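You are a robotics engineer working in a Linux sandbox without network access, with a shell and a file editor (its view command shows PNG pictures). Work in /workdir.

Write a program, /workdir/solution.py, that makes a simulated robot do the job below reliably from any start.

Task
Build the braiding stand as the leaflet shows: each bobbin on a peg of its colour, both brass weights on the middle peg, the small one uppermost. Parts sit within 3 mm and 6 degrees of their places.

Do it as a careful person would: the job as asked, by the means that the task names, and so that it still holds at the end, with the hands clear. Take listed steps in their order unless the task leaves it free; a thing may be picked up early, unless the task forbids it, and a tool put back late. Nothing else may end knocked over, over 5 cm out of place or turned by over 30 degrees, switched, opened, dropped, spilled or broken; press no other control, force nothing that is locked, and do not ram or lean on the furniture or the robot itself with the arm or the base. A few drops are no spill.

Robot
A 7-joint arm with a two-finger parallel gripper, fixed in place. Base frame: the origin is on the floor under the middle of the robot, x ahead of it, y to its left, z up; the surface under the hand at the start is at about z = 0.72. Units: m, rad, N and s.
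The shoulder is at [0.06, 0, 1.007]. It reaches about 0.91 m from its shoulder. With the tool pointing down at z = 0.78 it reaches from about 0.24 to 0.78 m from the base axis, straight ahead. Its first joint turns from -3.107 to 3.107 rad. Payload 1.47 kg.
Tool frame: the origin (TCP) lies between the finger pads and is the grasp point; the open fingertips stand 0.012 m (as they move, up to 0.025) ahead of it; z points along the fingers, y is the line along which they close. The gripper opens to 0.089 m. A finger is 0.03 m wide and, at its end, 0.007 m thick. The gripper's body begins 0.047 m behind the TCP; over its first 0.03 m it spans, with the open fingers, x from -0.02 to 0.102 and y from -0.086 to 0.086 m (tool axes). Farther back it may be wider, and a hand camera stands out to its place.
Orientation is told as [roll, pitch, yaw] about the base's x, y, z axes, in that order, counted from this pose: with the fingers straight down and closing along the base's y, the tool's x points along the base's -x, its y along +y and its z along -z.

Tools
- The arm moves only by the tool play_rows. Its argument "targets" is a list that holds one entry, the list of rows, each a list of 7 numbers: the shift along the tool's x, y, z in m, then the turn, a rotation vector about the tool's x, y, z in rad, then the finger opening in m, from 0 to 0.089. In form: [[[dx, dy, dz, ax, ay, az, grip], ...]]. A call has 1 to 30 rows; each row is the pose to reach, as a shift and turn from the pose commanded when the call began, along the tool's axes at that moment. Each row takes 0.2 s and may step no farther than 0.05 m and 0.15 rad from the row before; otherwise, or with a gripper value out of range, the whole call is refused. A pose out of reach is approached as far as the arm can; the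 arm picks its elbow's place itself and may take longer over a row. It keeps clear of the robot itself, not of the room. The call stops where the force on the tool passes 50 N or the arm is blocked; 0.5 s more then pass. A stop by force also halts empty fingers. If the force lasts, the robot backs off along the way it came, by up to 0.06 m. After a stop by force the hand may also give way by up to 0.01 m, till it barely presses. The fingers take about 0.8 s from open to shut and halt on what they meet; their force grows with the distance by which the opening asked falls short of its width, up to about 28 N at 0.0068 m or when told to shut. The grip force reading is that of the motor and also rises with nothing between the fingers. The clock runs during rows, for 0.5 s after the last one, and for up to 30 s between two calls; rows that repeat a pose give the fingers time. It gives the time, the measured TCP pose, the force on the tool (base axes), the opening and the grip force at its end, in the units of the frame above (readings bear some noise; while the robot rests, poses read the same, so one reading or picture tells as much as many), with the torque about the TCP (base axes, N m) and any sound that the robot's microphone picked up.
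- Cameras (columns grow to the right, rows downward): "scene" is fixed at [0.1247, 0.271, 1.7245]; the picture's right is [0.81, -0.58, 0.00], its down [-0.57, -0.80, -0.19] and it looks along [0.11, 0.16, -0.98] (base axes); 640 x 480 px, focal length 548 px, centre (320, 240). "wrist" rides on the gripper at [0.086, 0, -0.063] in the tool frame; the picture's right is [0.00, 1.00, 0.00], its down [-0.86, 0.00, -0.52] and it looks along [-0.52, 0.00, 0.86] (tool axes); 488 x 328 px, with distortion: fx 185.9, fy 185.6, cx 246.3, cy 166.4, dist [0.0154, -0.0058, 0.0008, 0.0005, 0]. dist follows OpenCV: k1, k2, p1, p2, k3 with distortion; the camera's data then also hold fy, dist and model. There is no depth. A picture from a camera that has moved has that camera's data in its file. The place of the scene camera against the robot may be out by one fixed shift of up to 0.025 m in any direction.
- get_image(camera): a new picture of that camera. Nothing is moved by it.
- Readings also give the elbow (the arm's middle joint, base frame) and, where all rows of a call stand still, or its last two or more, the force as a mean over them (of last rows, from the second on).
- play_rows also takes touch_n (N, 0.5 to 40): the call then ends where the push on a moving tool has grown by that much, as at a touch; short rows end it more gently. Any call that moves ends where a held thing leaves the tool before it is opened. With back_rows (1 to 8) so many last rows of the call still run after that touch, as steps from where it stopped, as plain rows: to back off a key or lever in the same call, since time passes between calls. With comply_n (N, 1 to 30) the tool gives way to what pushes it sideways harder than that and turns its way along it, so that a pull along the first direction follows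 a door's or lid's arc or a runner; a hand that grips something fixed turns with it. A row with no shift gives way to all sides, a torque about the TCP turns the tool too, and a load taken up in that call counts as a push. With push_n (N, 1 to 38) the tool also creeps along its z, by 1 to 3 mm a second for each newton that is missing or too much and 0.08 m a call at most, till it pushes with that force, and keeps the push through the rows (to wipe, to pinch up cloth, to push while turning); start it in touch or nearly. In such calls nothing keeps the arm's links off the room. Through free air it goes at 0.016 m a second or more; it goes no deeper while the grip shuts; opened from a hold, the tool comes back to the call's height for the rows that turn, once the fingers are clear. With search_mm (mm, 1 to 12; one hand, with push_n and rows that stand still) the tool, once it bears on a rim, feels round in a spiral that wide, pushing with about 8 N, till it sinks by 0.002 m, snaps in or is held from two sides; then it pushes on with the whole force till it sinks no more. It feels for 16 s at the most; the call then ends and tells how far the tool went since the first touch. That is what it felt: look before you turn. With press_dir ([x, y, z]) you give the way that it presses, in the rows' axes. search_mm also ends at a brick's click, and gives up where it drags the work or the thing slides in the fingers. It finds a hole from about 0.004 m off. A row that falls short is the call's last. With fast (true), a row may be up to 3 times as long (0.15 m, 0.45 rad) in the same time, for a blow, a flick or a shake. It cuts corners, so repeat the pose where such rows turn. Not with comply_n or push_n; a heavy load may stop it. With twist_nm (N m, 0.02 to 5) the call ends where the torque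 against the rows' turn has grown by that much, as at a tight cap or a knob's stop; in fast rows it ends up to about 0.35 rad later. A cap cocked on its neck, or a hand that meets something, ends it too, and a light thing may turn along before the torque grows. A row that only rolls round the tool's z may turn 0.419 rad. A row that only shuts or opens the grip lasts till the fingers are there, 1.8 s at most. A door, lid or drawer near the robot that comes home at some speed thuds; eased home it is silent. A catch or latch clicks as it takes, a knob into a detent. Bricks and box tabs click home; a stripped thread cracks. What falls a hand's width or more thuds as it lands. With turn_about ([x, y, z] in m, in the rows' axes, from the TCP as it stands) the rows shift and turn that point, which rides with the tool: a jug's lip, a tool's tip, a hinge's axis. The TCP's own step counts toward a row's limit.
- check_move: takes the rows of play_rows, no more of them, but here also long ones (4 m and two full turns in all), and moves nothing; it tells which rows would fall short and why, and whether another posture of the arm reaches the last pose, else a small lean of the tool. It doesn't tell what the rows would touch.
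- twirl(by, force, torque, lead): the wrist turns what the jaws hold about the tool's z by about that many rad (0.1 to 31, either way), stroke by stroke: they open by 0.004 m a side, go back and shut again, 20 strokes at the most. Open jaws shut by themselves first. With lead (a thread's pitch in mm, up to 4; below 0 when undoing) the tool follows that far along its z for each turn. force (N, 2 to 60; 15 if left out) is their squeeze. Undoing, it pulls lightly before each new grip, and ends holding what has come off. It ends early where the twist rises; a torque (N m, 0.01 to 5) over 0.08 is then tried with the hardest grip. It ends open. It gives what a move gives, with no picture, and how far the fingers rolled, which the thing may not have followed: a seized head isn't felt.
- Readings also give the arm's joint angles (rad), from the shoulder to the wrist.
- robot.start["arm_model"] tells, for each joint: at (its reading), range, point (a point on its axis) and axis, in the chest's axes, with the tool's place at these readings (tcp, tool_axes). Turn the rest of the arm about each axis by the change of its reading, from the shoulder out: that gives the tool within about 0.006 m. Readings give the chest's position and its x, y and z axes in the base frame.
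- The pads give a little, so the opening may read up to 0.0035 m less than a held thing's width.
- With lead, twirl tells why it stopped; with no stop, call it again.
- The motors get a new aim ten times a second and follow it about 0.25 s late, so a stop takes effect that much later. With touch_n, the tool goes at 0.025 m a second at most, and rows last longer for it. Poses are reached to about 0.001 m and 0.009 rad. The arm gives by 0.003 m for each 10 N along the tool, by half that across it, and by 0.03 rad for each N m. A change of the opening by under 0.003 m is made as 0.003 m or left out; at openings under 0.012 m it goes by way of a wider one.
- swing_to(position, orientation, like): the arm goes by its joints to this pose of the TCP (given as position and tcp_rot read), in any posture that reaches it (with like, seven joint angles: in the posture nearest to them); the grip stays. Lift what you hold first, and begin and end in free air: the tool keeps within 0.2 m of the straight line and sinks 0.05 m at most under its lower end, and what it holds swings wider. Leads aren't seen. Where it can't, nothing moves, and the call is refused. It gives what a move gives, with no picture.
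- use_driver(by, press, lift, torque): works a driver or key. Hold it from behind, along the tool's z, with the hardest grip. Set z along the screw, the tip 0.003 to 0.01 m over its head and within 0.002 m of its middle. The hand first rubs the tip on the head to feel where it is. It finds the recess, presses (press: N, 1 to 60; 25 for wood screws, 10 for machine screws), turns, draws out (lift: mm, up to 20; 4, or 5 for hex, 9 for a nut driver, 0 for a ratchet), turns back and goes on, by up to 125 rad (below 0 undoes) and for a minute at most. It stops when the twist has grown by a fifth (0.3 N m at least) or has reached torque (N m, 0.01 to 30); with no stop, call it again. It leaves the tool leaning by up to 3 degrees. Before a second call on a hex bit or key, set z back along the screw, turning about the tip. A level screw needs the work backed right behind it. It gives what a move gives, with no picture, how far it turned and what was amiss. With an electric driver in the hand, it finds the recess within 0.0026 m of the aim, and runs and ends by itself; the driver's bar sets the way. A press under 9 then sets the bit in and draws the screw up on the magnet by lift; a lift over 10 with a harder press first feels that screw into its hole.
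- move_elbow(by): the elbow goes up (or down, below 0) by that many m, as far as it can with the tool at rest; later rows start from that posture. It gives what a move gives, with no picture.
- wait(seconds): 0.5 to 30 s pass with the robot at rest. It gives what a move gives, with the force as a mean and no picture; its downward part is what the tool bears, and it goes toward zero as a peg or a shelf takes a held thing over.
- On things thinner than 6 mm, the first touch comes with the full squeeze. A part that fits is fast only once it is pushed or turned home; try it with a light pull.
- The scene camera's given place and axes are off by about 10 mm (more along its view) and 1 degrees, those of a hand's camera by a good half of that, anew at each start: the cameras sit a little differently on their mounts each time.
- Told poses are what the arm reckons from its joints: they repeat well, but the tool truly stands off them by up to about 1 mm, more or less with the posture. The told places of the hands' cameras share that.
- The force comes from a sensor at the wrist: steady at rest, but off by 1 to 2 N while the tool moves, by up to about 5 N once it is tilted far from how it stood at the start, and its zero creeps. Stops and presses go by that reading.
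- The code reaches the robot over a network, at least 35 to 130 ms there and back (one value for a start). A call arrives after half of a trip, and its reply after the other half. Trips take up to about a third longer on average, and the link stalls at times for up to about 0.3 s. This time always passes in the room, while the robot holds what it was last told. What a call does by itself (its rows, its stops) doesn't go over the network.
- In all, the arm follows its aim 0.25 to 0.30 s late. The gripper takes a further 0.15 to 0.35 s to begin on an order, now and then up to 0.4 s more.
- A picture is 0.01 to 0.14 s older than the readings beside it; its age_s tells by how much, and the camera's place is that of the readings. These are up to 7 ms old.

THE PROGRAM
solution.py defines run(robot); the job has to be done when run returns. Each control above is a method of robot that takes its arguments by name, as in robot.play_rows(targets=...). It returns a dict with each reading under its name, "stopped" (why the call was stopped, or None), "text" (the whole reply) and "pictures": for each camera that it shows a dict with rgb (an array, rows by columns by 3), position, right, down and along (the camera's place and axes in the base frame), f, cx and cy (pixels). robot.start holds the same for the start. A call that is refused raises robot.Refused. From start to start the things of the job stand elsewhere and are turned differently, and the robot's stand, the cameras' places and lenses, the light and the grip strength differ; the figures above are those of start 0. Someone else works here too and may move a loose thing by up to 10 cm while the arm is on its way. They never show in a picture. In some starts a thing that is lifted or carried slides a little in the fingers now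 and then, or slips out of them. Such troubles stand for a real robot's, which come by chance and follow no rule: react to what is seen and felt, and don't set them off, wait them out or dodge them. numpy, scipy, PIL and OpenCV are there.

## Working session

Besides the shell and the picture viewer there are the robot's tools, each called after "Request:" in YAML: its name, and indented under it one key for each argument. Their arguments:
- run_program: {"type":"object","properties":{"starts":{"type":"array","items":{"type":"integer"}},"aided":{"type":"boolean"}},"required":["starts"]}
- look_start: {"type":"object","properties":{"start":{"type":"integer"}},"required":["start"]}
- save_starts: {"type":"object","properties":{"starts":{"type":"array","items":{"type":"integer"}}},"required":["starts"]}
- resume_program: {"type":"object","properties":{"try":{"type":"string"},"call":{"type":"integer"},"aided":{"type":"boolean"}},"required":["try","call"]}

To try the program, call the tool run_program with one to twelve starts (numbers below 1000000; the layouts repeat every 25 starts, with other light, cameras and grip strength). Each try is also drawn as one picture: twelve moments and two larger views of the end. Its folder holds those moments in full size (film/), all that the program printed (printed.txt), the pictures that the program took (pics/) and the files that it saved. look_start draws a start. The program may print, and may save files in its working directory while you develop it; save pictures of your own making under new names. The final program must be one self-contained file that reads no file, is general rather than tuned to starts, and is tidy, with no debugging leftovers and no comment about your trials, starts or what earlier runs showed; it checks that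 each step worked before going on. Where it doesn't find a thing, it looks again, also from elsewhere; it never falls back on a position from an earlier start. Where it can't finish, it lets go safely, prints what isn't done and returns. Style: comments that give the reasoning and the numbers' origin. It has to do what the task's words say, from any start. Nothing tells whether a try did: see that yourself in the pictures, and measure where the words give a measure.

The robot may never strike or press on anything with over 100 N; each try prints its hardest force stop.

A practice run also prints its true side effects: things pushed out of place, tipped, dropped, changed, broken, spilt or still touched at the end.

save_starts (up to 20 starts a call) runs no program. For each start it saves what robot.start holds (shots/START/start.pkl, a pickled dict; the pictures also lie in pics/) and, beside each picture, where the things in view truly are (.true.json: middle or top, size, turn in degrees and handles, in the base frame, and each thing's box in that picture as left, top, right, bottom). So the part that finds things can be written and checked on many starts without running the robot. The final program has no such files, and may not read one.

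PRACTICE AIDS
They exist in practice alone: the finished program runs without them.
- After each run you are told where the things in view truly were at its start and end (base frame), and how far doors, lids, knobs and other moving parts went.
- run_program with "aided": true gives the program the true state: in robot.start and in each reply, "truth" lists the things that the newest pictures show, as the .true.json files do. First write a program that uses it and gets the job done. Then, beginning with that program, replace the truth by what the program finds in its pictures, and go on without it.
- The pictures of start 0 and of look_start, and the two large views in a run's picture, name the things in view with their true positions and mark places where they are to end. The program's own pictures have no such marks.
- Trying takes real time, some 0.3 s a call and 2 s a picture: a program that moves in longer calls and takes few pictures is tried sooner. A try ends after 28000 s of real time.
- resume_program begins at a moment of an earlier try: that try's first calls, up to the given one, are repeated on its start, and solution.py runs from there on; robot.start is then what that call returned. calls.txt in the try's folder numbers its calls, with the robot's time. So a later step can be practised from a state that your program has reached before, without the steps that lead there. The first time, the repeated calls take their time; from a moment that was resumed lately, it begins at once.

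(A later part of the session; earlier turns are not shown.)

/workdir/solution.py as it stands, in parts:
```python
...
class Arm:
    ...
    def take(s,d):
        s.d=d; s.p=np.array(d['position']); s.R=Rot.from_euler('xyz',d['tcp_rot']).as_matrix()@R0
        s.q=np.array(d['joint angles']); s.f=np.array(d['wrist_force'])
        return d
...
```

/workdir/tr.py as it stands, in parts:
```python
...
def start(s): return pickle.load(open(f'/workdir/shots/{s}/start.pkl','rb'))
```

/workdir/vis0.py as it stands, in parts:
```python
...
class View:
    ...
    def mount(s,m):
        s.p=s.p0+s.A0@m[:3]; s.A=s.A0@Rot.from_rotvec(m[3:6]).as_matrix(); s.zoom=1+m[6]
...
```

View /workdir/v/a.jpg

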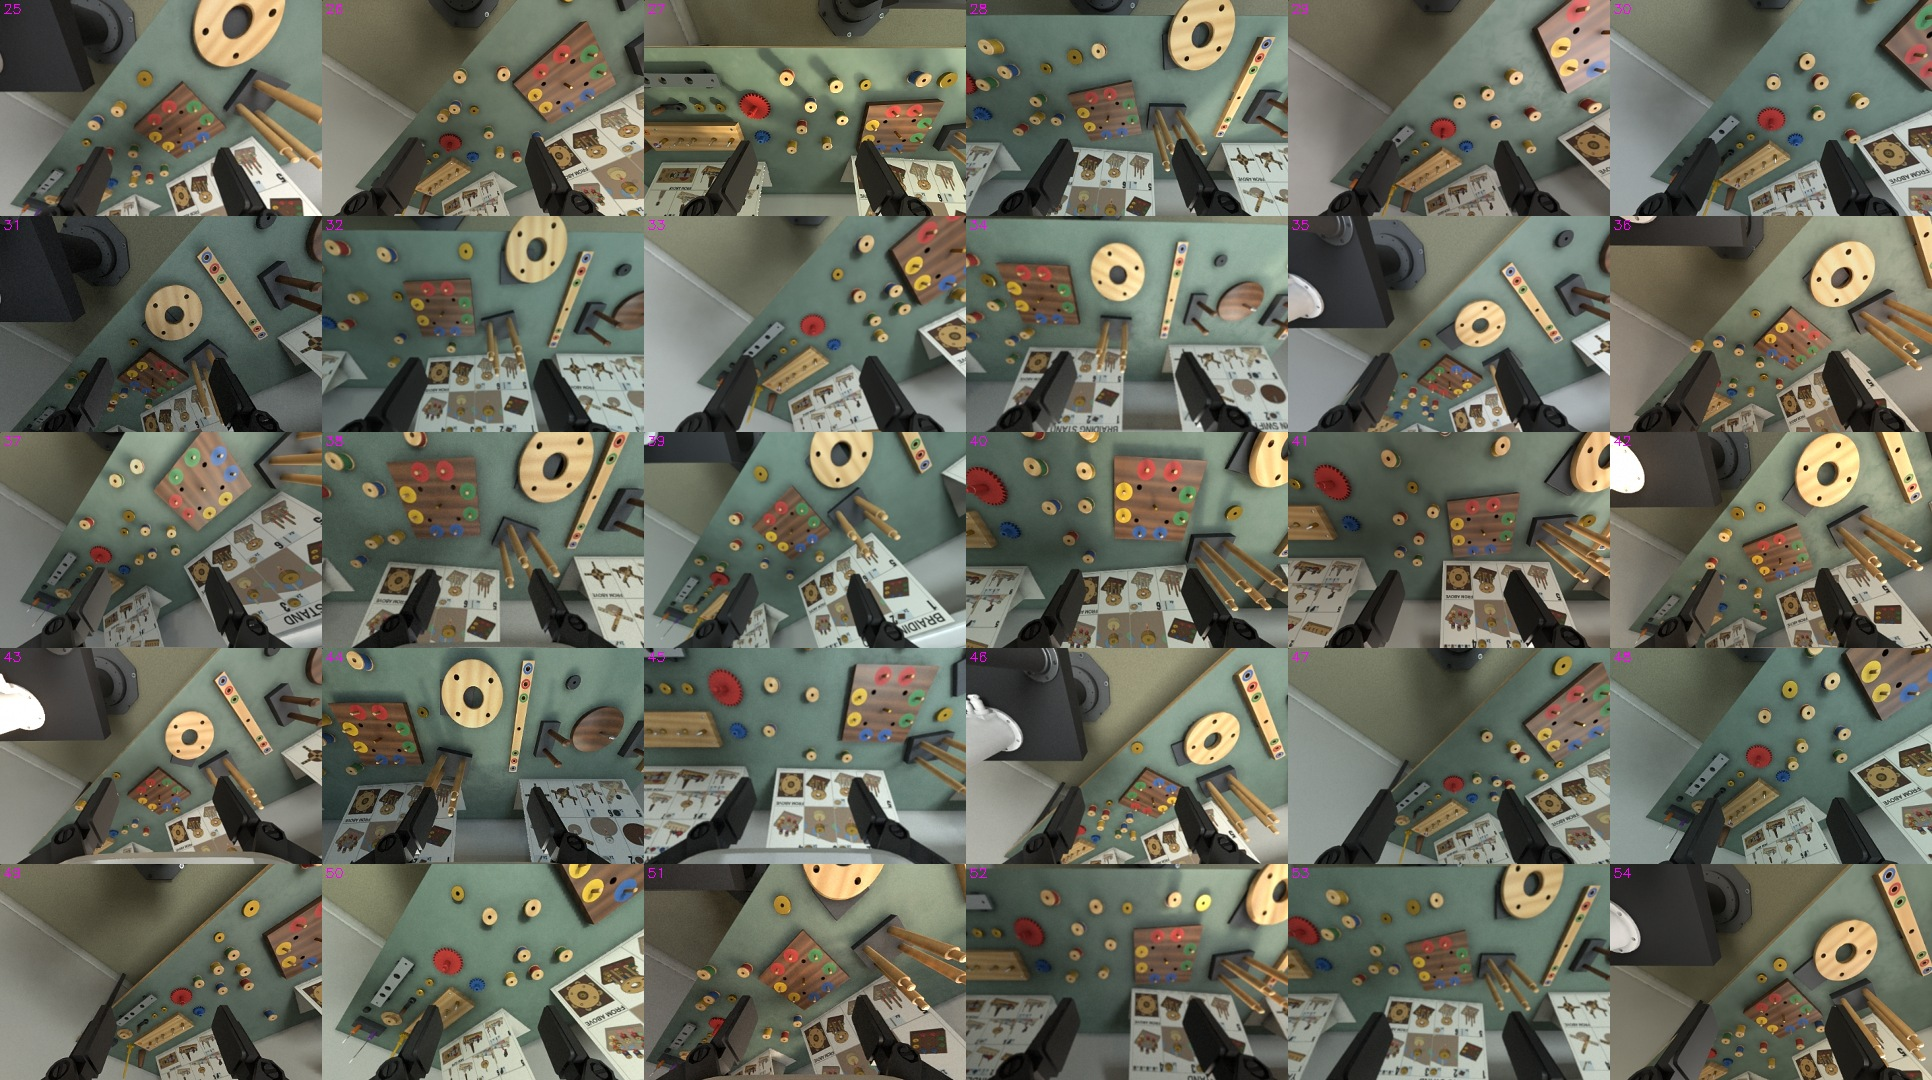

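```bash
cd /workdir; mkdir -p src; cat > src/a_head.py <<'E'
"""Build the braiding stand as its leaflet shows.

Order (leaflet): large weight, small weight, eight bobbins, four legs, top.

Everything is found with the wrist camera.  The base is a known pattern, so it
also serves to calibrate that camera's mount.  Each part is measured once more
in the fingers, right over its place, so that errors of the camera and of the
arm cancel; the last millimetre is felt along the chamfer of the fit.
Lengths are in m, angles in rad, forces in N, all in the robot's base frame.
"""
import itertools
from dataclasses import dataclass

import cv2
import numpy as np
from scipy.optimize import least_squares
from scipy.spatial.transform import Rotation

UP = np.array([0.0, 0.0, 1.0])
TABLE = 0.72  # height of the table, from the robot's description


class Trouble(Exception):
    """A step did not work as planned."""


# ------------------------------------------------------------------ geometry

def turn(vector):
    return Rotation.from_rotvec(vector).as_matrix()


def turn_between(a, b):
    """Rotation vector (base axes) that takes the axes a to the axes b."""
    return Rotation.from_matrix(b @ a.T).as_rotvec()


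def wrap(angle):
    return (angle + np.pi) % (2 * np.pi) - np.pi


def level(angle):
    """The level unit vector of that compass angle."""
    return np.array([np.cos(angle), np.sin(angle), 0.0])


def compass(vector):
    return np.arctan2(vector[1], vector[0])


def apart(a, b):
    """Distance between two points as seen from above."""
    return float(np.hypot(a[0] - b[0], a[1] - b[1]))


def at_height(point, z):
    return np.array([point[0], point[1], z])


class Pose:
    """A place p and axes R (as columns); a @ b is b, given in a's frame."""

    def __init__(self, p, R=np.eye(3)):
        self.p, self.R = np.array(p, float), np.array(R, float)

    def __matmul__(self, other):
        return Pose(self.p + self.R @ other.p, self.R @ other.R)

    def inverse(self):
        return Pose(-self.R.T @ self.p, self.R.T)

    def out(self, points):
        return np.asarray(points) @ self.R.T + self.p

    def into(self, points):
        return (np.asarray(points) - self.p) @ self.R

    def shifted(self, by):
        return Pose(self.p + by, self.R)

    def nudged(self, step):
        """Shifted by step[:3] and turned by step[3:], both in its own axes."""
        return self @ Pose(step[:3], turn(step[3:]))

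    def lean(self):
        """Angle of its z axis from the vertical."""
        return float(np.arccos(np.clip(self.R[2, 2], -1, 1)))


E
cat > src/d_arm.py <<'E'
# ------------------------------------------------------------------- the arm

OPEN = 0.089  # widest opening
STRAIGHT_DOWN = np.diag([-1.0, 1.0, -1.0])  # tool axes at roll = pitch = yaw = 0


def tool_axes(heading, tilt):
    """Tool axes with the camera on the side `heading` and the fingers tilted that way."""
    x = np.cos(tilt) * level(heading) + np.sin(tilt) * UP
    z = np.sin(tilt) * level(heading) - np.cos(tilt) * UP
    return np.column_stack([x, np.cross(z, x), z])


def heading_of(axes):
    return compass(axes[:, 1]) + np.pi / 2


def tip_ahead(opening):
    """How far the fingertips stand ahead of the TCP.

    They ride on links of 0.055 m, which gives the stated 0.012 m when open
    and 0.025 m when nearly shut.
    """
    return np.sqrt(0.055 ** 2 - (opening / 2 - 0.009) ** 2) - 0.030


class Arm:
    """Turns poses in the base frame into rows, and keeps the last readings."""

    def __init__(self, robot):
        self.robot = robot
        self.read(robot.start)
        self.aim = self.tool  # the pose last commanded
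        self.grip = OPEN
        model = robot.start["arm_model"]
        self.shoulder = np.add(robot.start["chest position"], model["point"][1])

    def read(self, reply):
        axes = Rotation.from_euler("xyz", reply["tcp_rot"]).as_matrix() @ STRAIGHT_DOWN
        self.tool = Pose(reply["position"], axes)
        self.force = np.array(reply.get("mean force", reply["wrist_force"]), float)
        self.width = reply["gripper_width"]
        self.joints = np.array(reply["joint angles"])

    def rows(self, poses):
        steps = [self.aim.inverse() @ pose for pose in poses]
        return [[*s.p.tolist(), *Rotation.from_matrix(s.R).as_rotvec().tolist(), self.grip]
                for s in steps]

    def play(self, poses, **options):
        """Go through the poses, 30 to a call.  Returns why it stopped, or None."""
        for first in range(0, len(poses), 30):
            part = poses[first:first + 30]
            reply = self.robot.play_rows(targets=[self.rows(part)], **options)
            self.read(reply)
            stopped, way = reply["stopped"], part[-1].p - self.aim.p
            if not stopped:
                self.aim = part[-1]
                continue
            if "row's line" in stopped and way @ way > 0:
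                self.aim = self.aim.shifted(way * ((self.tool.p - self.aim.p) @ way) / (way @ way))
            else:
                self.aim = self.tool
            return stopped
        return None

    @staticmethod
    def line(start, goal, step=0.04):
        """Poses on a straight line, within the 0.05 m and 0.15 rad that a row may take."""
        spin = turn_between(start.R, goal.R)
        count = int(max(np.linalg.norm(goal.p - start.p) / step, np.linalg.norm(spin) / 0.13)) + 1
        return [Pose(start.p + (goal.p - start.p) * k, turn(spin * k) @ start.R)
                for k in np.arange(1, count + 1) / count]

    def shift(self, by, step=0.04, still=0, **options):
        """Shift the commanded pose; two or more still rows give a mean force."""
        goal = self.aim.shifted(by)
        return self.play(self.line(self.aim, goal, step) + [goal] * still, **options)

    def reach(self, goal, step=0.04, still=0, **options):
        """Go straight to goal, making up for how far the tool stands off its aim."""
        self.aim = self.tool
        return self.play(self.line(self.aim, goal, step) + [goal] * still, **options)

    def set_grip(self, opening):
        self.grip = float(np.clip(opening, 0.0, OPEN))
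        self.play([self.aim])

    def azimuth(self, point):
        return compass(point - self.shoulder)

    def radius(self, point):
        return apart(point, self.shoulder)

    def arc(self, start, goal):
        """Poses on an arc round the shoulder.

        The last joint's angle is about azimuth less heading and ends at half a
        turn, so the heading is counted from the azimuth and never passes that.
        """
        def polar(pose):
            azimuth = self.azimuth(pose.p)
            twist = wrap(heading_of(pose.R) - azimuth)
            rest = turn_between(STRAIGHT_DOWN, turn(-heading_of(pose.R) * UP + np.pi * UP) @ pose.R)
            return np.r_[self.radius(pose.p), azimuth, pose.p[2], twist, rest]

        a, b = polar(start), polar(goal)
        if abs(a[3]) > 2 and a[3] * self.joints[6] > 0:
            a[3] -= 2 * np.pi * np.sign(a[3])
        d = b - a
        length = np.linalg.norm([d[0], d[1] * max(a[0], b[0]), d[2]])
        count = int(max(length / 0.04, (abs(d[1] + d[3]) + np.linalg.norm(d[4:])) / 0.13)) + 1
        return [Pose(at_height(self.shoulder + v[0] * level(v[1]), v[2]),
                     turn((v[1] + v[3] - np.pi) * UP) @ turn(v[4:]) @ STRAIGHT_DOWN)
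                for v in (a + d * k / count for k in range(1, count + 1))]


E
cat > src/collect.py <<'E'
import pickle
def run(robot):
    a=Arm(robot); log=[]; T={}
    def look(tag):
        d=robot.get_image(camera='wrist'); log.append(dict(tag=tag,pic=d['pictures']['wrist'],p=a.tool.p,R=a.tool.R,w=a.width,q=a.joints,truth=d['truth']))
    def go(p,h,t):
        a.aim=a.tool; g=Pose(p,tool_axes(h,t)); s=a.play(a.arc(a.aim,g)); print(np.round(p,3),round(h-a.azimuth(p),2),((a.tool.p-p)*1e3).round(1),a.joints,a.force,s)
    T=robot.start['truth']
    g=lambda n:[np.array(t['centre']) for t in T if n in t['name']]
    b=g('base')[0]; az=a.azimuth(b)
    for d in (.6,0,-.6):
        go(at_height(a.shoulder+.45*level(az+d),1.03),az+d,.54); look('survey')
    for d in (-1.6,1.6):
        go(at_height(b-.03*level(az+d),.98),az+d,.44); look('cal')
    go(at_height(b,.96),az,0); look('cal')
    c=np.mean(g('leg'),0); h=a.azimuth(c)
    go(at_height(c-.06*level(h),.97),h,.54); look('legs')
    c=g('top')[0]; h=a.azimuth(c)
    go(at_height(c-.05*level(h),.97),h,.44); a.reach(Pose(at_height(a.tool.p,.85),a.tool.R),touch_n=10); look('top'); a.shift(UP*.12)
    a.grip=.05
    for c in g('large')+g('small')+g('bobbin')[::3]:
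        h=a.azimuth(c); r=a.radius(c)
        if r>.75: continue
        if r<.42: h-=min(2.0,(.42-r)*15)
        go(at_height(c,.97),h,.44); a.reach(Pose(at_height(c-.025*level(h),.81),a.tool.R)); print('   ',a.joints); look('part'); a.shift(UP*.16)
    pickle.dump(log,open('log.pkl','wb'))
E
cat src/a_head.py src/d_arm.py src/collect.py > solution.py
```

```text
(no output)
```

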